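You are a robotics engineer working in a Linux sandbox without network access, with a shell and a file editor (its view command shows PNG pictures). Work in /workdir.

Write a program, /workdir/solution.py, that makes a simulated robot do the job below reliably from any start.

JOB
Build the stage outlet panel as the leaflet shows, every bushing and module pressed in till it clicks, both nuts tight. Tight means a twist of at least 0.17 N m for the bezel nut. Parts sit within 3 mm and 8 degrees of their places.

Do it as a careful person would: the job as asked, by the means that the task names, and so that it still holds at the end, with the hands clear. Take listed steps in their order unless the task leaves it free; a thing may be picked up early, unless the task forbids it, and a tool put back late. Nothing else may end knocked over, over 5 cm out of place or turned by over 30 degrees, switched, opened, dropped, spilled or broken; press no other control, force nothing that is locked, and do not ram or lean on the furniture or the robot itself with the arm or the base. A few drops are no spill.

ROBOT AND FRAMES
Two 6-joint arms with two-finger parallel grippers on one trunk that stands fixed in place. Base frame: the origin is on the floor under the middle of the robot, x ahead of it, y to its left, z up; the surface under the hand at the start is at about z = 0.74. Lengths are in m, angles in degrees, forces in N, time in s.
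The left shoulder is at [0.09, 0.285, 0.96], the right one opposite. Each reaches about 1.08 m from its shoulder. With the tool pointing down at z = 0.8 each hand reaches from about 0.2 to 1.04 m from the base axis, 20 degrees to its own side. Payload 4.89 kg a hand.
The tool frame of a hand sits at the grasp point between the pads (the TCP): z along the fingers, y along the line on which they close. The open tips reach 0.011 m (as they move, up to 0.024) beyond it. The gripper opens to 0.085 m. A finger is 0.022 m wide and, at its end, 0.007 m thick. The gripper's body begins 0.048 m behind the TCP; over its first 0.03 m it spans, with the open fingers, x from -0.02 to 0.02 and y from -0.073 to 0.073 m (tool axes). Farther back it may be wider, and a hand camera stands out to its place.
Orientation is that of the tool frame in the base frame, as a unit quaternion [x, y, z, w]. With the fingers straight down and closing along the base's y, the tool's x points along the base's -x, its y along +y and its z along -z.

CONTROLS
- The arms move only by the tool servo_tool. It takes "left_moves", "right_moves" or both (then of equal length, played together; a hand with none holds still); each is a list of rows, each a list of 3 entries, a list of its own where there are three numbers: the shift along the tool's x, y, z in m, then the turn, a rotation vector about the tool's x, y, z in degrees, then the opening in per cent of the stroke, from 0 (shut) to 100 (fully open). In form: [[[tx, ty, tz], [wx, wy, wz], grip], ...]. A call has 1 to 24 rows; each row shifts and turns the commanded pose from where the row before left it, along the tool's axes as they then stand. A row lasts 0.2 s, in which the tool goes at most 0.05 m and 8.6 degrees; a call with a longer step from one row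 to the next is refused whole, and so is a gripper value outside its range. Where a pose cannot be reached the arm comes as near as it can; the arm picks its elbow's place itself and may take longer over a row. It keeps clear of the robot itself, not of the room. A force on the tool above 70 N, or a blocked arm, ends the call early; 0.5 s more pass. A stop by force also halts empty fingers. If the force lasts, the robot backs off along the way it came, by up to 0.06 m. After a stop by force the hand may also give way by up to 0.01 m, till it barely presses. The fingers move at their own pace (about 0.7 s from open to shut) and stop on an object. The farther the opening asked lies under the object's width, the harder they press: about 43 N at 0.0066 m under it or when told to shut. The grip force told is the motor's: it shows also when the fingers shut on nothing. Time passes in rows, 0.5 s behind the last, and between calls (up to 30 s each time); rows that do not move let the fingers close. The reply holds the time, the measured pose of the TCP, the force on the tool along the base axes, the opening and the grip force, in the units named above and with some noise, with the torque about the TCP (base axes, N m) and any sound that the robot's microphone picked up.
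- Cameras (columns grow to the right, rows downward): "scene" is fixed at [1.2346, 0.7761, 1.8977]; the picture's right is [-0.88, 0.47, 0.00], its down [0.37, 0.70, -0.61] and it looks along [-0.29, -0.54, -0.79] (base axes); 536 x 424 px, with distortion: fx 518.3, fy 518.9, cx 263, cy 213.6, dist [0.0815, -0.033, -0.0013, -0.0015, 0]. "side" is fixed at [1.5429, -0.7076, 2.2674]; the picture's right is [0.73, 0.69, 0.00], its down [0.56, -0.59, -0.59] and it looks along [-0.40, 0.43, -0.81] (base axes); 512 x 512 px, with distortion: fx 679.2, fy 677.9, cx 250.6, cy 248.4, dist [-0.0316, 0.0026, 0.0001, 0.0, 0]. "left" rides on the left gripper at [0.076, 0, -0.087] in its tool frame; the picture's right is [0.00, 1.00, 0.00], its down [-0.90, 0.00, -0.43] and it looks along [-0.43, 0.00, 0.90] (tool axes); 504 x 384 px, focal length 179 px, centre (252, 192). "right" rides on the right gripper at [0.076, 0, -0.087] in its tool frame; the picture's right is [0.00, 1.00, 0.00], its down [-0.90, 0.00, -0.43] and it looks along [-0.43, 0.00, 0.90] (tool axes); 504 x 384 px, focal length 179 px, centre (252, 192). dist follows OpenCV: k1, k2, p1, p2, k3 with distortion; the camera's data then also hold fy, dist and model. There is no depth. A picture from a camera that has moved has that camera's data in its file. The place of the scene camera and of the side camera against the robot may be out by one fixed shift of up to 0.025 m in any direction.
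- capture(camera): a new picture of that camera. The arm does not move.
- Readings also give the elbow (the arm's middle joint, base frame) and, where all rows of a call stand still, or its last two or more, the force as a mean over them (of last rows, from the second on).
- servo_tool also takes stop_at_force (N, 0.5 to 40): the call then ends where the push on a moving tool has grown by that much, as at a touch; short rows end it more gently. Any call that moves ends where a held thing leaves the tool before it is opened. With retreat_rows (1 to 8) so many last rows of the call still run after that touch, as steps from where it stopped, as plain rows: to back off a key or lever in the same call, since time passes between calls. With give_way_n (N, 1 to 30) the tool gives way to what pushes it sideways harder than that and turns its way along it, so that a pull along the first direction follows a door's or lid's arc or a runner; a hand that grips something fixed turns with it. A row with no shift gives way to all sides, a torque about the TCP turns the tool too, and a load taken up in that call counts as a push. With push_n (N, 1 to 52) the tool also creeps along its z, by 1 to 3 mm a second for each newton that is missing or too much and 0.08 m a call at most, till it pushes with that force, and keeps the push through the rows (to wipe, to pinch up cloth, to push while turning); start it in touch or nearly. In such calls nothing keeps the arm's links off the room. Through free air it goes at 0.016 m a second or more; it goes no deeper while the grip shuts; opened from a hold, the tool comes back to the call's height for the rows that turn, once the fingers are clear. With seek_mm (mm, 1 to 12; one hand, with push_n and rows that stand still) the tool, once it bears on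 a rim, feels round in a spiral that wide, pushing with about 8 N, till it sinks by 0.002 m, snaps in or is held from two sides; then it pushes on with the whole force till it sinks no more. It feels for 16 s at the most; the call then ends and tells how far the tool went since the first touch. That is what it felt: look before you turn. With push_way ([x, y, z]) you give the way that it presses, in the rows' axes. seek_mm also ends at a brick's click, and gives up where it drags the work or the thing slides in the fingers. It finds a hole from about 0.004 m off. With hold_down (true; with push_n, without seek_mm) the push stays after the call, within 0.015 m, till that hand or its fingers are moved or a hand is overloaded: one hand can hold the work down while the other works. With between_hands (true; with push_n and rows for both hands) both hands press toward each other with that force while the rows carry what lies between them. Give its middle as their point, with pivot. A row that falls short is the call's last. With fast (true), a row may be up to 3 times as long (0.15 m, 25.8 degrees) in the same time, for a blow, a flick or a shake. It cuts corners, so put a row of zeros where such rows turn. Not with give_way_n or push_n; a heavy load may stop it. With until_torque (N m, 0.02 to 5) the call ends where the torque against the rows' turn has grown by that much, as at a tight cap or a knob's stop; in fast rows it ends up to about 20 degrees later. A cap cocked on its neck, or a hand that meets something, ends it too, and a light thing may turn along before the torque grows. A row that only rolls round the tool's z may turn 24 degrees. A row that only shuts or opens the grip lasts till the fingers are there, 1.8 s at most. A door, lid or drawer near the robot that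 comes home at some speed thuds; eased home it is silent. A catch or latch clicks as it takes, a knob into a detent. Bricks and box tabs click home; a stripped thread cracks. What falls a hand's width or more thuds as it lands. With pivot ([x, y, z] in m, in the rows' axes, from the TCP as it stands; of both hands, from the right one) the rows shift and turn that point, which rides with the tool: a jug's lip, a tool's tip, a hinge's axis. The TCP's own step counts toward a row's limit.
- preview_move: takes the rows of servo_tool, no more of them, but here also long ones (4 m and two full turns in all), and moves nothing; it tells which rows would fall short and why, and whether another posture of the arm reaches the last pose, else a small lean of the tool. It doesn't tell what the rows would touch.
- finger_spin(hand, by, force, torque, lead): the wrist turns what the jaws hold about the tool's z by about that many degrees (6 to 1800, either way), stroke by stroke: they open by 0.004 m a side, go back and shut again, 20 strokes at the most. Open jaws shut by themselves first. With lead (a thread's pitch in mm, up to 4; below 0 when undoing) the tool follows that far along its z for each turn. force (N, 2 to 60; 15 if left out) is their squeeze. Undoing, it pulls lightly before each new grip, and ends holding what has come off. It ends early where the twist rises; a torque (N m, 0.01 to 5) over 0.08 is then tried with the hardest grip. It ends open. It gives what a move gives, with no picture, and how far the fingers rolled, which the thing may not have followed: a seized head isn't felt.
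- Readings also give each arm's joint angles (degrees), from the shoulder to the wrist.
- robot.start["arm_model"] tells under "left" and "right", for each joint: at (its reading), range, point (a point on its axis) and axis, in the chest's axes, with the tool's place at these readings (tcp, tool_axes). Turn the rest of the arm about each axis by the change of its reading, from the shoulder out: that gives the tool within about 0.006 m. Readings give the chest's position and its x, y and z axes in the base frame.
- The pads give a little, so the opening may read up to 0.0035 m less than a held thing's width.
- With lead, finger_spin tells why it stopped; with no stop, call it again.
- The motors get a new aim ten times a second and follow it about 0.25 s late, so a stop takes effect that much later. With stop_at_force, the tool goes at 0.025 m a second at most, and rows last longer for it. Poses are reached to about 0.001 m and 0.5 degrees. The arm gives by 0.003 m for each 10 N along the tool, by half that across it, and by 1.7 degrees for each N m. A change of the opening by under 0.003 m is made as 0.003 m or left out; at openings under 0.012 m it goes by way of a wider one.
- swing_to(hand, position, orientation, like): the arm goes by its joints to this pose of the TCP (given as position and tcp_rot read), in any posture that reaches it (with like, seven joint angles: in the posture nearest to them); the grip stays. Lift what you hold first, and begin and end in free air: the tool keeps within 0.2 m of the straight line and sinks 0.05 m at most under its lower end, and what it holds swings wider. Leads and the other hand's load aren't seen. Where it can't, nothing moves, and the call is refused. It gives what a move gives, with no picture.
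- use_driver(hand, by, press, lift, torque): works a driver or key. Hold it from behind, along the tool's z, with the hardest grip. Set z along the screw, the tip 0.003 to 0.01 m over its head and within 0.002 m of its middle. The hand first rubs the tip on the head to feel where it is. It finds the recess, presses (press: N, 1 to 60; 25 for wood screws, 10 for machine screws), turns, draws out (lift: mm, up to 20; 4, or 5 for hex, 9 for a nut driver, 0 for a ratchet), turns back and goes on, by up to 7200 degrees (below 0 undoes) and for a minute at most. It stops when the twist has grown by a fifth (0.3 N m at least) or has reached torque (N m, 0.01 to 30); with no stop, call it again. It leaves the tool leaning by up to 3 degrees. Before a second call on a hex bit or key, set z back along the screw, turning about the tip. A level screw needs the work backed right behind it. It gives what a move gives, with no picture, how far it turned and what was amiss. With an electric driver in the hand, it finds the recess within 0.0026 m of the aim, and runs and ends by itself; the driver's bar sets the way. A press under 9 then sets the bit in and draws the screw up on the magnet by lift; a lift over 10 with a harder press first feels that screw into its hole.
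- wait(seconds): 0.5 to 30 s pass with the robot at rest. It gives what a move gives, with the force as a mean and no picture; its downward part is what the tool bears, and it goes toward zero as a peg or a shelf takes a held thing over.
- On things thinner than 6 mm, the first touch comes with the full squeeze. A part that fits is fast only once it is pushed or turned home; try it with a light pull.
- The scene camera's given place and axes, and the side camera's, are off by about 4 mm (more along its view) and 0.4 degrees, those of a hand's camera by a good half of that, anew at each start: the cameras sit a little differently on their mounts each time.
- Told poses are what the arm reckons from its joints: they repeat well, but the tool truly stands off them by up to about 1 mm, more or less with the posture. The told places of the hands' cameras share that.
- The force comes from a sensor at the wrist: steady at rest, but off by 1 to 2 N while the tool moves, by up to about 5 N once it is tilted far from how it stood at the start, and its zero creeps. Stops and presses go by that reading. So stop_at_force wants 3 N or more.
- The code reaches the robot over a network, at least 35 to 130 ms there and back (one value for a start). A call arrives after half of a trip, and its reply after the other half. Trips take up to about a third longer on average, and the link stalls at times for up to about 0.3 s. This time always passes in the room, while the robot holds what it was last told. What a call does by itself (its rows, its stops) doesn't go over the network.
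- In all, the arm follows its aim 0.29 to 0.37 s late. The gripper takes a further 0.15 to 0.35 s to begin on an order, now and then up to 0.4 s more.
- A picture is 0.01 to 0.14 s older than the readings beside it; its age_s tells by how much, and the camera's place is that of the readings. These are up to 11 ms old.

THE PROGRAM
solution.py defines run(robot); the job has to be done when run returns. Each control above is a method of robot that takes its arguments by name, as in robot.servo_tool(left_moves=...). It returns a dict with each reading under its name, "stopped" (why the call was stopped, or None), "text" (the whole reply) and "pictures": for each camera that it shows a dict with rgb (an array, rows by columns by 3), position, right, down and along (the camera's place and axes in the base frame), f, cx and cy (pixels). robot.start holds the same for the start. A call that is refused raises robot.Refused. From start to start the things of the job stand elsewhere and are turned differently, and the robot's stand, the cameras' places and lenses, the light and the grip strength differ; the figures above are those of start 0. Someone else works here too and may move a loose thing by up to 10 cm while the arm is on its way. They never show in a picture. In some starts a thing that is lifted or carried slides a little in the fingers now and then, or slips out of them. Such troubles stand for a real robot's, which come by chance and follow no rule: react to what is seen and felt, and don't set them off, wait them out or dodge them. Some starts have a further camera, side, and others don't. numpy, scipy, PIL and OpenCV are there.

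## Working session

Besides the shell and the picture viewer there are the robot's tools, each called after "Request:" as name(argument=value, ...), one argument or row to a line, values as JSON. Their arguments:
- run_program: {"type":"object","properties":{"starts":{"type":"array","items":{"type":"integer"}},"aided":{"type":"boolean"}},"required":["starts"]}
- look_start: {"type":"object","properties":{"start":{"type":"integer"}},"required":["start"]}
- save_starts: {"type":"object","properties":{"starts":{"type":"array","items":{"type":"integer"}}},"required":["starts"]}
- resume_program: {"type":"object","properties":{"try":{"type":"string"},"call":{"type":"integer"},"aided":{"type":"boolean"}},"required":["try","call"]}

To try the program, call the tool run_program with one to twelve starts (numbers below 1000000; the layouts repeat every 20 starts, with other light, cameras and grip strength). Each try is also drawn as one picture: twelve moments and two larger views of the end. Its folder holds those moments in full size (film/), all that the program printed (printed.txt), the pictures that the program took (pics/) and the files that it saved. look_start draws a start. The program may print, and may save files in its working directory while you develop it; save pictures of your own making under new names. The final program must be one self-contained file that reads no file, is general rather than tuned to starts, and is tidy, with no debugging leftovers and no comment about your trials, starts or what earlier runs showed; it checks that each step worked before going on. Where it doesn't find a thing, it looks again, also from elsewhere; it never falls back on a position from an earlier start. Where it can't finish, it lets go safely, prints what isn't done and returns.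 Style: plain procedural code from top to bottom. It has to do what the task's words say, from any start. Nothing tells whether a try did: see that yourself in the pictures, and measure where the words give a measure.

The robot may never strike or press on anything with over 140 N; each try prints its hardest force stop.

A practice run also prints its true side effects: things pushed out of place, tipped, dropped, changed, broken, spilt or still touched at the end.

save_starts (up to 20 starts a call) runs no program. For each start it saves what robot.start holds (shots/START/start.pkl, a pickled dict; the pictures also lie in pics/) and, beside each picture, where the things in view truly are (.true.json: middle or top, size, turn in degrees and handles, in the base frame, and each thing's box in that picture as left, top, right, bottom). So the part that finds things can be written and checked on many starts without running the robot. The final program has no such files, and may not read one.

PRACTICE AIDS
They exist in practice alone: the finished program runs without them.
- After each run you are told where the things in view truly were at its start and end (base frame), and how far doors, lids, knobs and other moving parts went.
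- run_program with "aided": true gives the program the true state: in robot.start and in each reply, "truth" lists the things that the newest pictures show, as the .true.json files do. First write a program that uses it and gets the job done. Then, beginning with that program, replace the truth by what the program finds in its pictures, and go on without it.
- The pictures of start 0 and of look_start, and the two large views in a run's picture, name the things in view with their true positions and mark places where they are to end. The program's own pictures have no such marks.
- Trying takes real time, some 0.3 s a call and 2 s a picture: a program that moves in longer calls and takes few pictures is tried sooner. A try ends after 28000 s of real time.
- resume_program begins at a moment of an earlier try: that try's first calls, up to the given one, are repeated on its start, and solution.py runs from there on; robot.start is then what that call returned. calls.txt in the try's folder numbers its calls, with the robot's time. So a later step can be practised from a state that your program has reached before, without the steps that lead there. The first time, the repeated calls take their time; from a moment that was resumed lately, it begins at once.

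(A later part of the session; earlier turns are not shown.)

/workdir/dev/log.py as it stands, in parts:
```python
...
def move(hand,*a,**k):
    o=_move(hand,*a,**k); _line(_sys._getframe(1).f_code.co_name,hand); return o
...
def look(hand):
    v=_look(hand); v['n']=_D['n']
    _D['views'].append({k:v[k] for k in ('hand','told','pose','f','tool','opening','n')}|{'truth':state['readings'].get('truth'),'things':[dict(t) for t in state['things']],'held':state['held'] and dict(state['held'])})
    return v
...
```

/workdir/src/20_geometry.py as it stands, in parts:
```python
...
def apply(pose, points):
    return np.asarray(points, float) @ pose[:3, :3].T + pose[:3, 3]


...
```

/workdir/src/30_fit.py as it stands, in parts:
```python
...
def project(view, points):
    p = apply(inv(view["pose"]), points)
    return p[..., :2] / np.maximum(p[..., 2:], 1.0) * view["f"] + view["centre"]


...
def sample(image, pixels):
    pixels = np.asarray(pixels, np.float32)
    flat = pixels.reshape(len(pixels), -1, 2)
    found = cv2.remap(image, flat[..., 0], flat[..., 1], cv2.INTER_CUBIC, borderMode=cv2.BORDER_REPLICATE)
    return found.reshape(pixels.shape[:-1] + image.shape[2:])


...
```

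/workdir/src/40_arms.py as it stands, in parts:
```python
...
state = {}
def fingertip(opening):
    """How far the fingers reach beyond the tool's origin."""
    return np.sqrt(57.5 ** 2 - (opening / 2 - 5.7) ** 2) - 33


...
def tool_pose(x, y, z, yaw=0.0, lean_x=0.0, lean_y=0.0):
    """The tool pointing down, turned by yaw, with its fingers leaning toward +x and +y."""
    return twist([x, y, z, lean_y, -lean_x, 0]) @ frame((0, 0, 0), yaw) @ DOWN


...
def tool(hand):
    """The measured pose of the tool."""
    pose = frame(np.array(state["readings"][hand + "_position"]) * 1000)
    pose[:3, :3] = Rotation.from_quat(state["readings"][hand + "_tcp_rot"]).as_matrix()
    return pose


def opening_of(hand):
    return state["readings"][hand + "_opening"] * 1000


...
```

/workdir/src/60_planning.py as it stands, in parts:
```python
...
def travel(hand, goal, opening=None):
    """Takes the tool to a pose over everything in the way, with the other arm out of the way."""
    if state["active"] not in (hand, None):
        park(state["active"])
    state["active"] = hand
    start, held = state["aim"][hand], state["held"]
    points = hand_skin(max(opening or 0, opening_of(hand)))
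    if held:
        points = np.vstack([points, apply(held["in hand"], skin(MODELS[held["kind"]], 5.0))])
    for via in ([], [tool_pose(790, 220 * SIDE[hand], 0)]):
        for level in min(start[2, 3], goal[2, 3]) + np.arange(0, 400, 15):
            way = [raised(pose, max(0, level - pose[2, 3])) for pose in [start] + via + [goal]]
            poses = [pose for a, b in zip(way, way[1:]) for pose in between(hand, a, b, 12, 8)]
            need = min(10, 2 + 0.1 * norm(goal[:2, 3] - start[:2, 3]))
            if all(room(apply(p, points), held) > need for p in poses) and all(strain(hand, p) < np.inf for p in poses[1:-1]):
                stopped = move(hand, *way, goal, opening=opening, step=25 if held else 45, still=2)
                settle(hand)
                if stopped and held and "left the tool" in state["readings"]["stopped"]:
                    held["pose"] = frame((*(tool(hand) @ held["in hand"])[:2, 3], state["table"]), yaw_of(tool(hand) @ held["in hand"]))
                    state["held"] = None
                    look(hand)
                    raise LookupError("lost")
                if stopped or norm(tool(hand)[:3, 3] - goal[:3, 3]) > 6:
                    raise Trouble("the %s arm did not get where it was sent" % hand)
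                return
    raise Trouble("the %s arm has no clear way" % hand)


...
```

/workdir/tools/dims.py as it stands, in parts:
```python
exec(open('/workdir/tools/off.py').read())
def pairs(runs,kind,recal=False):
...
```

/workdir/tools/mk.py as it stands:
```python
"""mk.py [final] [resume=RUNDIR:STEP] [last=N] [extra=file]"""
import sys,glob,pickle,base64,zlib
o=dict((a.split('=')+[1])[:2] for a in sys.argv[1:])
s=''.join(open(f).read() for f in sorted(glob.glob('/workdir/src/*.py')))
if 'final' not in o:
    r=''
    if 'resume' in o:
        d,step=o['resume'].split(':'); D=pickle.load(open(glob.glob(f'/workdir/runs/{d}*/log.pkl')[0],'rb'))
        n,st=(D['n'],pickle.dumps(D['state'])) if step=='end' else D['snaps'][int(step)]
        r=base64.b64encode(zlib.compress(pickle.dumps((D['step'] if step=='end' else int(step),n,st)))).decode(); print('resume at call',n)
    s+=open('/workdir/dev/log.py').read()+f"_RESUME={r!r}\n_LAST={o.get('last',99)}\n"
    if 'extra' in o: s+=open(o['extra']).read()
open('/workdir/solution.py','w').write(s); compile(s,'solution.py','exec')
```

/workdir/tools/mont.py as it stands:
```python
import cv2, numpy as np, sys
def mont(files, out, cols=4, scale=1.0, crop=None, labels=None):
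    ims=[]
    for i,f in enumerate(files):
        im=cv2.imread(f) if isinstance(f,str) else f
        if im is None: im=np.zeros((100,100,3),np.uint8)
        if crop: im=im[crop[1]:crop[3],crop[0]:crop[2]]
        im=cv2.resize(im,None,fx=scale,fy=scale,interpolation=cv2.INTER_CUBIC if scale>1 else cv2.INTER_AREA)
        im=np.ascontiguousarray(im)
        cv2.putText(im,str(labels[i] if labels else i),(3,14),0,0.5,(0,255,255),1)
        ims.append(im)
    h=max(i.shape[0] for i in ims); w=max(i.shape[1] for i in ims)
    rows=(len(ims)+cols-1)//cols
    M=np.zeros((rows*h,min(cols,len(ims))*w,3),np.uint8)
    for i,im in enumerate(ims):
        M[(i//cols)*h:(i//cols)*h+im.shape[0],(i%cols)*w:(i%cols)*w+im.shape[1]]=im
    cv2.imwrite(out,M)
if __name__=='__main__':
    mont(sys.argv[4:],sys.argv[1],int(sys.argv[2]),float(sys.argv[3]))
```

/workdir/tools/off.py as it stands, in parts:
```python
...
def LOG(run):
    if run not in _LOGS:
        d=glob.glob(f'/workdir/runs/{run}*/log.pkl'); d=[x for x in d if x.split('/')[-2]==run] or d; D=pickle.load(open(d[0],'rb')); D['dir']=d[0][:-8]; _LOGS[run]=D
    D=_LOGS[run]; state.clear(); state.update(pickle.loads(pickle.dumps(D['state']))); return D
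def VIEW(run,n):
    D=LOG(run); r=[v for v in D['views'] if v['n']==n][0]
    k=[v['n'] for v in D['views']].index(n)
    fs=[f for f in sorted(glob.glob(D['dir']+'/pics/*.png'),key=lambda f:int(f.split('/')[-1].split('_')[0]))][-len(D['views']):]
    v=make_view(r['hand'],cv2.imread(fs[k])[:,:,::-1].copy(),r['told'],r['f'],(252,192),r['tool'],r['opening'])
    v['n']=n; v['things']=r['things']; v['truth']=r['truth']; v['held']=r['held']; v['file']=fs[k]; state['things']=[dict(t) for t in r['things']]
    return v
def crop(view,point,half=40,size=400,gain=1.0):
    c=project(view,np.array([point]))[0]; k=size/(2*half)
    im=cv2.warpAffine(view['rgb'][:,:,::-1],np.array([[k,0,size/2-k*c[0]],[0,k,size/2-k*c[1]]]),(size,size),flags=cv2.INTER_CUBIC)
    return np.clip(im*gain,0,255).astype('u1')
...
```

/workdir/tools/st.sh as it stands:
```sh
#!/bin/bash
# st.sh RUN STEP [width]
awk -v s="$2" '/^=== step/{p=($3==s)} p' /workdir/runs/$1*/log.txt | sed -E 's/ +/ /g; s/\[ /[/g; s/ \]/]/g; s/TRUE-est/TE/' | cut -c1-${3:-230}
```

```bash
cd /workdir && tools/st.sh 012_start2 15 190 | sed -E 's/ e\[[^]]*\]//; s/ T\[[^]]*\]//' | tail -22;  tools/st.sh 012_start2 16 190 | sed -E 's/ e\[[^]]*\]//; s/ T\[[^]]*\]//' | tail -22; tools/st.sh 012_start2 17 190 | sed -E 's/ e\[[^]]*\]//; s/ T\[[^]]*\]//' | head
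```

```text
 fit/locate power module [360, 362] [652.1 201.3 739.7] y25.3 t0.0 d[0.1 -0.7 0.1 0. 0. -0.2] q0.87 TE [-0.1 -0.3 0.1] yaw 25.0 tilt 0
 #363 t599.5 pick r [654.3 197.8 788.5 115.2 -9.3 19.8] F[-0.9 -1.8 0.2] op 45.9/0.0 
 #364 t601.2 pick r [654.3 197.8 788.5 115.2 -9.3 19.8] F[-0.4 -2. 0.9] op 38.1/29.1 
 #365 t602.6 pick r [654.3 197.8 807.9 115.2 -9.3 19.8] F[-0.8 -1.2 -0.8] op 38.1/29.2 TE [0.4 -0.5 0.7] yaw 25.0 tilt 0
 fit/check_hold power module [366] [651.9 202.2 759.1] y25.4 t1.1 d[-0.3 0.9 0. -1.1 -0.2 0.2] q0.84 TE [1.3 -1.5 0.7] yaw 25.0 tilt 0
 #367 t607.8 travel r [901.8 -67.2 878.3 90. 0. 22.8] F[-0.4 -0.8 -0.5] op 38.1/29.8 TE [0.6 -1.7 1.2] yaw 0.0 tilt 1
 fit/check_hold power module [368] [901.7 -61.7 829.6] y0.5 t0.2 d[0.2 -0.3 0. -0. 0. 0.3] q0.81 TE [0.4 -1.4 1.1] yaw 0.0 tilt 1
 fit/insert power plate [368] [865.7 -60.8 789.8] y0.3 t0.0 d[0.2 0.4 0.1 0. 0. 0.2] q0.86 TE [-0.7 -1.2 -0.3] yaw 0.0 tilt 0
 #369 t609.9 travel r [902.1 -65.7 851.2 90. 0. 22.8] F[-1. -0.3 0.5] op 38.1/29.1 TE [0.1 -1.9 0.2] yaw 0.0 tilt 1
 fit/check_hold power module [370] [901.8 -59.8 802.6] y0.3 t0.1 d[-0.1 0.4 0. 0.2 0.1 -0.2] q0.88 TE [0.2 -2.2 0.2] yaw 0.0 tilt 1
 fit/insert power plate [368, 370] [865.6 -60.8 789.9] y0.4 t0.0 d[-0.1 -0. 0.1 0. 0. 0.1] q0.86 TE [-0.6 -1.2 -0.4] yaw 0.0 tilt 0
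 #371 t611.3 carry_to r [901.4 -66.6 850.2 90. 0. 22.8] F[-0.6 -0.3 -0.3] op 38.1/29.5 TE [-0.1 -2.3 0.2] yaw 0.0 tilt 1
 #372 t613.0 carry_to r [902. -66.3 844.4 90. 0. 22.8] F[-0.7 -1.1 0.2] op 38.1/29.4 TE [0.3 -1.6 1.] yaw 0.0 tilt 1
 #373 t615.3 carry_to r [902.2 -66.1 827.7 90. 0.1 22.9] F[-1.9 -0.7 4.2] op 38.1/29.6 TE [0. -1.8 0.7] yaw 0.0 tilt 1
 #374 t616.6 insert r [902.2 -66.1 827.6 90. 0.1 22.9] F[-3.3 -1. 9.4] op 38.1/29.5 TE [0. -1.8 0.8] yaw 0.0 tilt 1
 #375 t617.8 insert r [902.3 -66.2 827.4 90. 0.2 23.] F[-4.4 -0.8 14.4] op 38.1/29.5 TE [-0.1 -1.8 1.] yaw 0.0 tilt 1
 #376 t619.1 insert r [902.2 -66.5 826.9 90.1 0.3 23.3] F[-4.1 0.2 19.1] op 38.1/30.0 TE [-0.1 -1.6 0.4] yaw 0.0 tilt 1
 #377 t620.4 insert r [901.6 -66. 826.2 90.1 0.3 23.2] F[-6.7 -1.5 22.9] op 38.1/29.7 heard: snap TE [0.5 -2.1 1.1] yaw 0.0 tilt 0
 #378 t622.5 insert r [901.6 -66. 826.3 90.1 0.2 23.1] F[-0.7 -0.8 0.4] op 38.1/36.9 TE [0.5 -2. 1.] yaw 0.0 tilt 0
 #379 t624.0 release r [902.1 -65.9 825.9 90.2 0.2 23.1] F[2.4 0.2 0.1] op 41.7/0.0 TE [-2. -2.1 1.5] yaw 0.0 tilt 0
 #380 t625.6 release r [901.7 -65.7 850.4 90. 0.2 23.1] F[-0.5 -0.8 -1.1] op 41.7/0.1 
 fit/locate power module [381] [901.5 -61.9 777.9] y0.9 t0.0 d[-0.1 -2. 0. 0. 0. 0.5] q0.41 TE [-1.5 -0.1 25.8] yaw 0.0 tilt 1
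 #391 t645.1 travel l [827.8 -60.6 878.5 0.1 8.5 -0.6] F[0.7 0.8 -0.5] op 38.1/29.3 TE [-1. 0.2 -0.] yaw 0.0 tilt 1
 fit/check_hold power module [392] [829.6 -61.1 830.7] y0.1 t0.5 d[-0.5 0.2 -0.1 -0.1 0.1 -0.3] q0.90 TE [-0.6 -0.1 0.] yaw 0.0 tilt 1
 fit/insert power plate [392] [865.1 -59.8 789.9] y0.2 t0.0 d[-0.5 1. -0. 0. 0. -0.2] q0.33 TE [-171.1 -353.2 232.6] yaw -90.0 tilt 23
 #393 t647.2 travel l [827. -59.6 851.1 0.1 8.5 0.1] F[1.1 0.9 -0.2] op 38.1/29.4 TE [-0.8 -0.4 0.4] yaw 0.0 tilt 1
 fit/check_hold power module [394] [829.2 -59.8 803.3] y0.1 t0.4 d[0.4 -0.3 -0. 0.2 0.1 0.] q0.88 TE [-1.2 -0.1 0.5] yaw 0.0 tilt 1
 fit/insert power plate [392, 394] [864.2 -59.8 789.8] y0.2 t0.0 d[-0.9 0. -0. 0. 0. 0.] q0.45 TE [-170.2 -353.2 232.7] yaw -90.0 tilt 23
 #395 t648.5 carry_to l [826.6 -58.9 850.3 0.1 8.4 -0.6] F[0.9 1. -0.8] op 38.1/29.6 TE [-0.7 -0.4 0.3] yaw 0.0 tilt 1
 #396 t650.4 carry_to l [826.6 -59. 843.1 0.1 8.4 -0.6] F[0.8 1. -0.5] op 38.1/30.1 TE [-0.7 -0.3 0.5] yaw 0.0 tilt 1
 #397 t652.7 carry_to l [826.4 -59.2 824.5 0.1 8.4 -0.6] F[1.2 0.9 -0.3] op 38.1/29.0 TE [-0.5 -0.1 0.1] yaw 0.0 tilt 1
 #398 t654.0 insert l [826.3 -59.3 821.5 0.1 8.4 -0.6] F[1.1 1. -0.3] op 38.1/29.5 TE [-0.4 -0. 0.1] yaw 0.0 tilt 1
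 #399 t655.3 insert l [826.4 -59. 818.6 0.1 8.4 -0.6] F[0.8 1.1 -0.4] op 38.1/29.6 TE [-0.5 -0.3 1.] yaw 0.0 tilt 1
 #400 t656.5 insert l [826.6 -59.5 815.7 0.1 8.4 -0.6] F[1. 1.1 -0.6] op 38.1/29.1 TE [-0.7 0.2 -0.1] yaw 0.0 tilt 1
 #401 t657.8 insert l [826.2 -59.4 812.8 0.1 8.4 -0.6] F[0.7 0.6 0.1] op 38.1/29.3 TE [-0.3 0.1 0.8] yaw 0.0 tilt 1
 #402 t659.1 insert l [826.2 -59.6 812.7 0.2 8.5 -0.2] F[-0.3 1. 4.9] op 38.1/29.1 TE [-0.4 0.1 0.9] yaw 0.0 tilt 1
 #403 t660.4 insert l [826.5 -60.2 812.5 0.2 8.7 0.1] F[-1. 1.1 9.9] op 38.1/29.3 TE [-0.8 0.5 0.] yaw 0.0 tilt 1
 #404 t661.6 insert l [826.5 -60.2 812.5 0.2 8.7 0.4] F[-1.7 1.6 14.8] op 38.1/29.8 TE [-0.8 0.4 0.] yaw 0.0 tilt 1
 #405 t662.9 insert l [826.6 -60.2 812.4 0.2 8.8 0.5] F[-2.6 1.8 19.7] op 38.1/29.0 TE [-1. 0.3 0.1] yaw 0.0 tilt 1
 #406 t664.2 insert l [826.7 -60.1 812.3 0.2 8.9 0.6] F[-3.6 1.6 24.2] op 38.1/29.1 TE [-1.1 0.1 0.2] yaw 0.0 tilt 1
 #407 t665.6 insert l [827.1 -59.7 812. 0.1 8.8 0.7] F[-0.4 2.6 0.1] op 38.1/29.4 TE [-0.5 -0.3 0.5] yaw 0.0 tilt 1
 #408 t666.9 release l [827. -59.8 813.1 0.1 8.8 0.8] F[1.3 0.9 1.7] op 41.7/0.1 TE [2.6 0.7 -9.6] yaw 10.0 tilt 0
 #409 t668.6 release l [827.3 -59.8 836.7 0.1 8.8 0.7] F[0.9 1.4 -0.6] op 42.0/0.0 
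 fit/locate power module [410] [829.9 -60.6 777.9] y0.1 t0.0 d[0.3 -1.2 0. 0. 0. -0.] q0.51 TE [2.1 1.6 -22.1] yaw 10.0 tilt 0
=== step 17 bezel at call 410 real 672s
PLAN bezel at [769. -338.2 739.7] y1.0 t0.0 cost 2.9 right last True (0.2s) w18 pitch 0 [700. -339.4 765.6 91. 0. 0.] [795.7 0.6 825.4 90.2 0. 0.]
 #411 t673.3 travel l [697.8 449.3 1059.8 0. 0.3 0.1] F[0.8 -0.1 -0.5] op 42.0/0.0 
 #412 t677.6 travel r [768. -262. 959.4 90.6 0. -0.] F[-0.5 -0.6 -0.4] op 38.1/34.2 
 fit/locate bezel [413] [769.1 -337.9 739.8] y1.0 t0.0 d[0.2 0.3 0.1 0. 0. 0.] q0.89 TE [-1.1 -0.1 0.2] yaw 1.0 tilt 0
 #414 t680.3 travel r [704.3 -338.8 799.7 91.1 0.5 0.2] F[1.3 0.3 42.] op 38.1/35.0 
Traceback (most recent call last):
 File "solution.py", line 1103, in run
 else: _run(robot)
 ~~~~^^^^^^^
```

```bash
cd /workdir && cat > tools/pv.py <<'E'
"""pv.py RUN n n n ... : montage of views"""
exec(open('/workdir/tools/off.py').read())
ims=[]
for n in sys.argv[2:]:
    im=VIEW(sys.argv[1],int(n))['rgb'][:,:,::-1].copy(); cv2.putText(im,n,(4,16),0,0.6,(0,0,255),2); ims.append(im)
c=min(3,len(ims)) if len(ims)!=4 else 2
while len(ims)%c: ims.append(ims[0]*0)
cv2.imwrite('/workdir/v/a.png',np.vstack([np.hstack(ims[i:i+c]) for i in range(0,len(ims),c)]))
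E
cat > /tmp/a.py <<'E'
exec(open('/workdir/tools/off.py').read())
ims=[]
for n in (370,381):
    v=VIEW('012_start2',n); ims.append(crop(v,apply(v['tool'],[0,0,15]),70,600,1.3))
cv2.imwrite('/workdir/v/a.png',np.hstack(ims))
E
python3 /tmp/a.py
```

```text
(no output)
```

View /workdir/v/a.png

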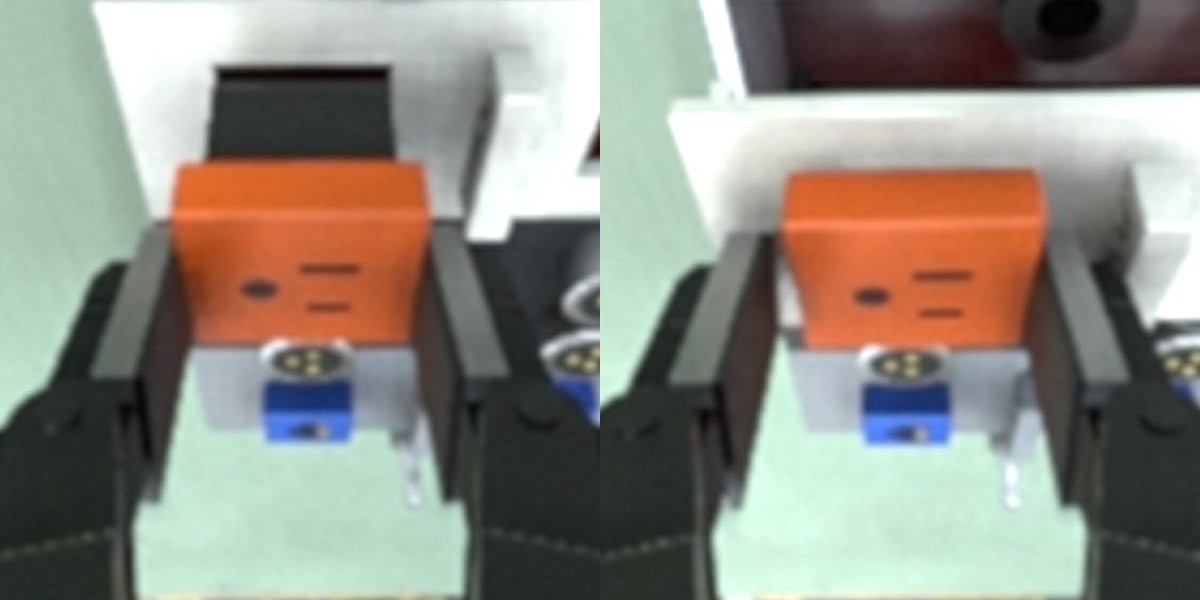

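```bash
cd /workdir && cat > dev/x2.py <<'E'
def survey():
    move('left',tool_pose(850,330,1100,-90),tool_pose(850,150,1100,-90,0,-89),tool_pose(850,0,1100,-90,0,-89),opening=42,still=2)
    move('right',tool_pose(800,-300,1160),tool_pose(945,-200,1140),tool_pose(945,-10,1130),opening=30,still=2)
    look('right')
    move('right',tool_pose(945,-10,1105),still=2); look('right')
    move('left',opening=14,still=2); move('right',tool_pose(930,-10,1085),still=2); look('right')
    move('right',tool_pose(945,-200,1140),still=2)
    move('left',tool_pose(850,0,1100,0,0,-89),still=2)
    move('right',tool_pose(930,-10,1115),still=2); look('right')
def build(): pass
E
python3 tools/mk.py extra=dev/x2.py
```

```text
(no output)
```

Request:
run_program(
  starts=[0],
  aided=true,
)

```text
start 0: the program ran to its end; ended at 24 s after 13 calls; force stops 0; side effects: none; picture: runs/013_start0/film.png
truly, at the start (base frame, m): barrier strip middle [0.935, -0.275, 0.765], turned 90.0 degrees; barrier strip middle [0.895, -0.275, 0.765], turned 90.0 degrees; power faceplate middle [0.875, 0.294, 0.751], turned 86.0 degrees; audio faceplate middle [0.927, 0.426, 0.751], turned 122.0 degrees; data faceplate middle [0.934, 0.185, 0.751], turned 76.0 degrees; panel bezel middle [0.762, -0.283, 0.745], turned 85.0 degrees; cable bushing middle [0.682, 0.051, 0.749], turned 59.0 degrees; cable bushing middle [0.72, -0.024, 0.749], turned 120.0 degrees; cable bushing middle [0.743, 0.094, 0.749], turned 113.0 degrees; power module middle [0.732, 0.158, 0.756], turned 92.0 degrees; power module middle [0.675, 0.185, 0.756], turned 90.0 degrees; audio module middle [0.803, 0.184, 0.756], turned 108.0 degrees; audio module middle [0.769, 0.239, 0.756],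 turned 93.0 degrees; audio module middle [0.668, 0.261, 0.756], turned 60.0 degrees; audio module middle [0.756, 0.315, 0.756], turned 83.0 degrees; data module middle [0.819, 0.398, 0.756], turned 106.0 degrees
truly, at the end (base frame, m): barrier strip middle [0.935, -0.275, 0.765], turned 90.0 degrees; barrier strip middle [0.895, -0.275, 0.765], turned 90.0 degrees; power faceplate middle [0.875, 0.294, 0.751], turned 86.0 degrees; audio faceplate middle [0.927, 0.426, 0.751], turned 122.0 degrees; data faceplate middle [0.934, 0.185, 0.751], turned 76.0 degrees; panel bezel middle [0.762, -0.283, 0.745], turned 85.0 degrees; cable bushing middle [0.682, 0.051, 0.749], turned 59.0 degrees; cable bushing middle [0.72, -0.024, 0.749], turned 120.0 degrees; cable bushing middle [0.743, 0.094, 0.749], turned 113.0 degrees; power module middle [0.732, 0.158, 0.756], turned 92.0 degrees; power module middle [0.675, 0.185, 0.756], turned 90.0 degrees; audio module middle [0.803, 0.184, 0.756], turned 108.0 degrees; audio module middle [0.769, 0.239, 0.756], turned 93.0 degrees; audio module middle [0.668, 0.261, 0.756], turned 60.0 degrees; audio module middle [0.756, 0.315, 0.756], turned 83.0 degrees; data module middle [0.819, 0.398, 0.756], turned 106.0 degrees
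```

```bash
cd /workdir && cat > /tmp/a.py <<'E'
exec(open('/workdir/tools/off.py').read())
M=LOG('009')['state']['mount']; D=LOG('013'); ims=[]
for i,r in enumerate(D['views']):
    if i==0: continue
    v=VIEW('013',r['n']); v['pose']=v['told']@M['right']; state['readings']=[l for l in D['log'] if l['n']==r['n']][0]
    T=tool('left'); op=opening_of('left'); k=7
    Y,Z=np.meshgrid(np.arange(0,70*k)/k-(10 if i<3 else 35),np.arange(0,90*k)/k-60)
    if i<3:
        s=np.sign(apply(inv(T),v['pose'][:3,3])[0]); P=np.dstack([0*Y+s*7.5,Y,Z])
    else:
        s=np.sign(apply(inv(T),v['pose'][:3,3])[1]); P=np.dstack([Y,0*Y+s*(op/2+12),Z])
    print(op,apply(inv(T),v['pose'][:3,3]),fingertip(op))
    im=sample(v['rgb'][:,:,::-1].astype('f4'),project(v,apply(T,P))); im=(255*(np.clip(im,0,255)/255)**0.6).astype('u1').copy()
    for a in range(0,70,10): cv2.line(im,(a*k,0),(a*k,999),(0,0,255),1); cv2.putText(im,str(a-(10 if i<3 else 35)),(a*k+2,12),0,0.4,(255,255,0))
    for a in range(0,90,10): cv2.line(im,(0,a*k),(999,a*k),(0,0,255),1); cv2.putText(im,str(a-60),(2,a*k+24),0,0.4,(255,255,0))
    ims.append(im)
cv2.imwrite('/workdir/v/a.png',np.hstack(ims))
E
python3 /tmp/a.py
```

```text
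Traceback (most recent call last):
  File "/tmp/a.py", line 6, in <module>
    T=tool('left'); op=opening_of('left'); k=7
  File "/workdir/src/40_arms.py", line 75, in tool
    pose = frame(np.array(state["readings"][hand + "_position"]) * 1000)
                          ~~~~~~~~~~~~~~~~~^^^^^^^^^^^^^^^^^^^^
KeyError: 'left_position'
```

```bash
cd /workdir && sed -i "s/if l\['n'\]==r\['n'\]\]/if l['n']==r['n']-1]/" /tmp/a.py && python3 /tmp/a.py
```

```text
42.0 [-119.99  -77.53  317.73] 22.427069199083583
14.0 [-99.55 -92.   317.92] 24.485302469413867
14.0 [  93.59 -129.31  317.33] 24.485302469413867
```

```bash
cd /workdir && cut -c1-420 runs/013_start0/log.txt | sed -E 's/ +/ /g'
```

```text
 #2 t7.4 survey l [ 850.3 51.6 1100.1 -90.1 -0.5 -89.7] e[ 0.3 51.6 0.1] F[-1.1 1.9 -1.8] T[-0.18, -0.01, 0.1] op 42.0/0.0 left hand out of reach, approached as far as the arm can: row 3 (row 3: the arm can't take that pose from this posture; short by 0.014 m and 0.0 degrees) 
 #3 t11.0 survey r [ 848.7 -265.1 1152.6 0.1 0.1 0. ] e[ -96.3 -255.1 22.6] F[-0.3 -0.6 0.6] T[0.08, -0.05, -0.01] op 30.0/0.0 right hand out of reach, approached as far as the arm can: row 9 (row 9: joint 3 at its end (1 is at the shoulder); short by 0.011 m and 0.0 degrees) 
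 #5 t13.2 survey r [ 848.5 -265.1 1128. 0. 0. 0. ] e[ -96.5 -255.1 23. ] F[0.4 0. 0.5] T[-0.01, 0.07, -0.01] op 30.0/0.0 
 #7 t14.9 survey l [ 850. 51.9 1100.2 -90. -0.3 -89.7] e[ 0. 51.9 0.2] F[-0.8 1.2 -1.2] T[-0.1, -0.02, 0.07] op 14.0/0.0 
 #8 t16.1 survey r [ 834.3 -265.1 1107.2 0. 0. 0. ] e[ -95.7 -255.1 22.2] F[0.2 0.2 0.2] T[-0.03, 0.05, -0.01] op 30.0/0.1 
 #10 t18.3 survey r [ 848.9 -455.2 1162.3 0. 0. 0. ] e[ -96.1 -255.2 22.3] F[ 0.5 -0.2 0.3] T[0.02, 0.08, -0.02] op 30.0/0.0 
 #11 t22.0 survey l [ 850.4 52.1 1099.7 0.2 -0.3 -89.8] e[ 0.4 52.1 -0.3] F[-0.6 1.3 -1.9] T[-0.21, -0.02, 0.02] op 14.0/0.1 
 #12 t24.1 survey r [ 833.7 -265.1 1137.3 -0. 0. 0. ] e[ -96.3 -255.1 22.3] F[ 0.4 -0.3 0.1] T[0.04, 0.07, 0.0] op 30.0/0.0 
END real 13s
```

```bash
cd /workdir && cat > dev/x2.py <<'E'
def survey():
    move('left',tool_pose(600,400,1220,-90),tool_pose(600,150,1220,-90,0,-89),tool_pose(600,-60,1220,-90,0,-89),opening=42,still=2)
    def at(d,up=0): return tool_pose(600,-165,1220+d,90,0,62)
    move('right',tool_pose(570,-400,1300,90),tool_pose(600,-300,1300,90,0,62),still=2); look('right')
def survey():
    move('left',tool_pose(760,400,1100,-90),tool_pose(760,150,1000,-90,0,-89),tool_pose(760,-50,950,-90,0,-89),opening=42,still=2)
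    move('right',tool_pose(750,-300,1100),tool_pose(880,-200,1040,0,25),tool_pose(880,-60,1030,0,25),opening=30,still=2)
    look('right')
    move('right',tool_pose(870,-60,1010,0,25),still=2); look('right')
    move('left',opening=14,still=2); move('right',tool_pose(865,-60,985,0,25),still=2); look('right')
    move('right',tool_pose(880,-200,1040,0,25),still=2)
    move('left',tool_pose(760,-50,950,0,0,-89),still=2)
    move('right',tool_pose(865,-60,1010,0,25),still=2); look('right')
def build(): pass
E
python3 tools/mk.py extra=dev/x2.py
```

```text
(no output)
```

Request:
run_program(
  starts=[0],
  aided=true,
)

```text
start 0: the program ran to its end; ended at 24 s after 13 calls; force stops 0; side effects: none; picture: runs/014_start0/film.png
truly, at the start (base frame, m): barrier strip middle [0.935, -0.275, 0.765], turned 90.0 degrees; barrier strip middle [0.895, -0.275, 0.765], turned 90.0 degrees; power faceplate middle [0.875, 0.294, 0.751], turned 86.0 degrees; audio faceplate middle [0.927, 0.426, 0.751], turned 122.0 degrees; data faceplate middle [0.934, 0.185, 0.751], turned 76.0 degrees; panel bezel middle [0.762, -0.283, 0.745], turned 85.0 degrees; cable bushing middle [0.682, 0.051, 0.749], turned 59.0 degrees; cable bushing middle [0.72, -0.024, 0.749], turned 120.0 degrees; cable bushing middle [0.743, 0.094, 0.749], turned 113.0 degrees; power module middle [0.732, 0.158, 0.756], turned 92.0 degrees; power module middle [0.675, 0.185, 0.756], turned 90.0 degrees; audio module middle [0.803, 0.184, 0.756], turned 108.0 degrees; audio module middle [0.769, 0.239, 0.756], turned 93.0 degrees; audio module middle [0.668, 0.261, 0.756], turned 60.0 degrees; audio module middle [0.756, 0.315, 0.756], turned 83.0 degrees; data module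 middle [0.819, 0.398, 0.756], turned 106.0 degrees
truly, at the end (base frame, m): barrier strip middle [0.935, -0.275, 0.765], turned 90.0 degrees; barrier strip middle [0.895, -0.275, 0.765], turned 90.0 degrees; power faceplate middle [0.875, 0.294, 0.751], turned 86.0 degrees; audio faceplate middle [0.927, 0.426, 0.751], turned 122.0 degrees; data faceplate middle [0.934, 0.185, 0.751], turned 76.0 degrees; panel bezel middle [0.762, -0.283, 0.745], turned 85.0 degrees; cable bushing middle [0.682, 0.051, 0.749], turned 59.0 degrees; cable bushing middle [0.72, -0.024, 0.749], turned 120.0 degrees; cable bushing middle [0.743, 0.094, 0.749], turned 113.0 degrees; power module middle [0.732, 0.158, 0.756], turned 92.0 degrees; power module middle [0.675, 0.185, 0.756], turned 90.0 degrees; audio module middle [0.803, 0.184, 0.756], turned 108.0 degrees; audio module middle [0.769, 0.239, 0.756], turned 93.0 degrees; audio module middle [0.668, 0.261, 0.756], turned 60.0 degrees; audio module middle [0.756, 0.315, 0.756], turned 83.0 degrees; data module middle [0.819, 0.398, 0.756], turned 106.0 degrees
```

```bash
cd /workdir && grep -c reach runs/014_start0/log.txt; sed -i "s/'013'/'014'/g" /tmp/a.py; python3 /tmp/a.py
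```

```text
1
42.0 [-87.18   1.19 107.88] 22.427069199083583
14.0 [-61.68  -3.71 107.9 ] 24.485302469413867
14.0 [  3.67 -86.34 108.96] 24.485302469413867
```

View /workdir/v/a.png

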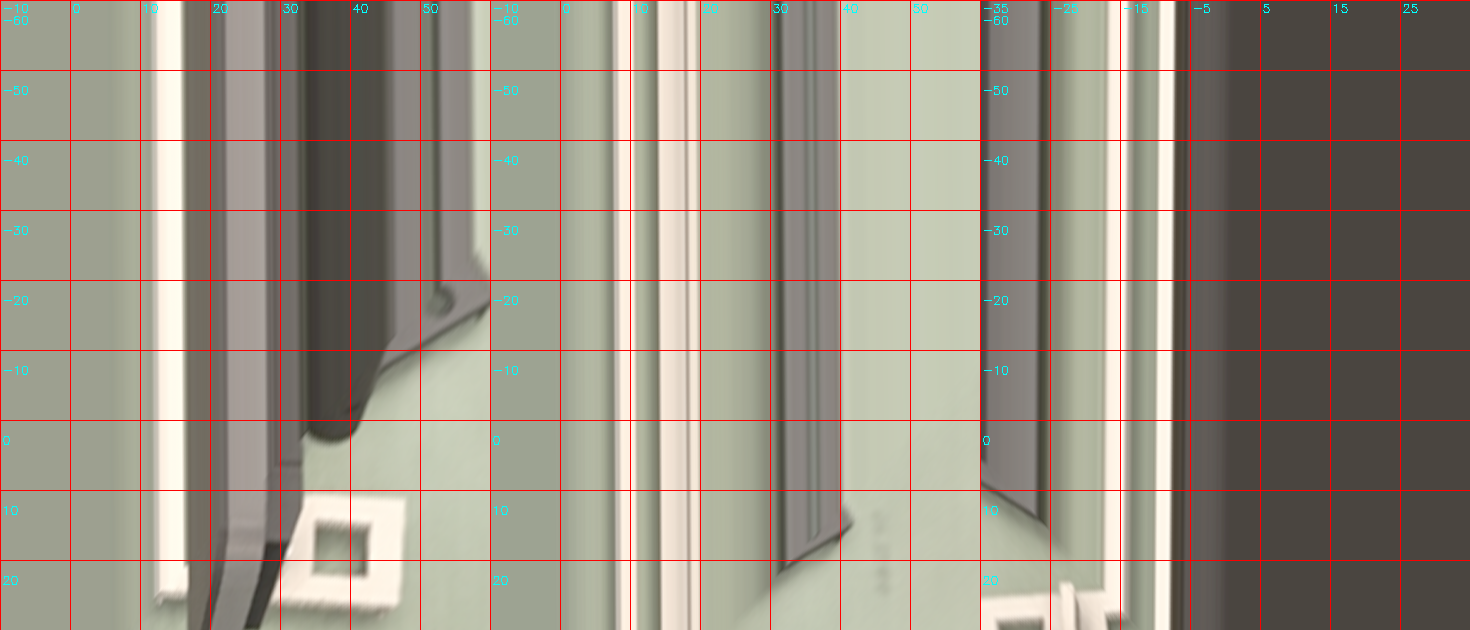

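```bash
cd /workdir && cat > dev/x2.py <<'E'
def survey():
    move('left',tool_pose(720,400,1100,-90),tool_pose(720,150,1000,-90,0,-89),tool_pose(720,70,950,-90,0,-89),opening=42,still=2)
    y=tool('left')[1,3]-8
    move('right',tool_pose(750,-300,1100),tool_pose(840,-200,1040,0,25),tool_pose(840,y,1030,0,25),opening=30,still=2)
    look('right')
    move('right',tool_pose(830,y,1010,0,25),still=2); look('right')
    move('left',opening=14,still=2); move('right',tool_pose(825,y,990,0,25),still=2); look('right')
    move('right',tool_pose(840,-200,1040,0,25),still=2)
    move('left',tool_pose(720,70,950,0,0,-89),still=2)
    move('right',tool_pose(825,y,1010,0,25),still=2); look('right')
def build(): pass
E
python3 tools/mk.py extra=dev/x2.py
```

```text
(no output)
```

Request:
run_program(
  starts=[0],
  aided=true,
)

```text
start 0: the program ran to its end; ended at 25 s after 13 calls; force stops 0; side effects: none; picture: runs/015_start0/film.png
truly, at the start (base frame, m): barrier strip middle [0.935, -0.275, 0.765], turned 90.0 degrees; barrier strip middle [0.895, -0.275, 0.765], turned 90.0 degrees; power faceplate middle [0.875, 0.294, 0.751], turned 86.0 degrees; audio faceplate middle [0.927, 0.426, 0.751], turned 122.0 degrees; data faceplate middle [0.934, 0.185, 0.751], turned 76.0 degrees; panel bezel middle [0.762, -0.283, 0.745], turned 85.0 degrees; cable bushing middle [0.682, 0.051, 0.749], turned 59.0 degrees; cable bushing middle [0.72, -0.024, 0.749], turned 120.0 degrees; cable bushing middle [0.743, 0.094, 0.749], turned 113.0 degrees; power module middle [0.732, 0.158, 0.756], turned 92.0 degrees; power module middle [0.675, 0.185, 0.756], turned 90.0 degrees; audio module middle [0.803, 0.184, 0.756], turned 108.0 degrees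; audio module middle [0.769, 0.239, 0.756], turned 93.0 degrees; audio module middle [0.668, 0.261, 0.756], turned 60.0 degrees; audio module middle [0.756, 0.315, 0.756], turned 83.0 degrees; data module middle [0.819, 0.398, 0.756], turned 106.0 degrees
truly, at the end (base frame, m): barrier strip middle [0.935, -0.275, 0.765], turned 90.0 degrees; barrier strip middle [0.895, -0.275, 0.765], turned 90.0 degrees; power faceplate middle [0.875, 0.294, 0.751], turned 86.0 degrees; audio faceplate middle [0.927, 0.426, 0.751], turned 122.0 degrees; data faceplate middle [0.934, 0.185, 0.751], turned 76.0 degrees; panel bezel middle [0.762, -0.283, 0.745], turned 85.0 degrees; cable bushing middle [0.682, 0.051, 0.749], turned 59.0 degrees; cable bushing middle [0.72, -0.024, 0.749], turned 120.0 degrees; cable bushing middle [0.743, 0.094, 0.749], turned 113.0 degrees; power module middle [0.732, 0.158, 0.756], turned 92.0 degrees; power module middle [0.675, 0.185, 0.756], turned 90.0 degrees; audio module middle [0.803, 0.184, 0.756], turned 108.0 degrees; audio module middle [0.769, 0.239, 0.756], turned 93.0 degrees; audio module middle [0.668, 0.261, 0.756], turned 60.0 degrees; audio module middle [0.756, 0.315, 0.756], turned 83.0 degrees; data module middle [0.819, 0.398, 0.756], turned 106.0 degrees
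```

```bash
cd /workdir && grep -c reach runs/015_start0/log.txt; sed -i "s/'014'/'015'/g" /tmp/a.py; python3 /tmp/a.py
```

```text
0
42.0 [-109.78    1.29    7.29] 22.427069199083583
14.0 [-90.19  -3.65   7.97] 24.485302469413867
14.0 [   3.74 -109.59    7.65] 24.485302469413867
```

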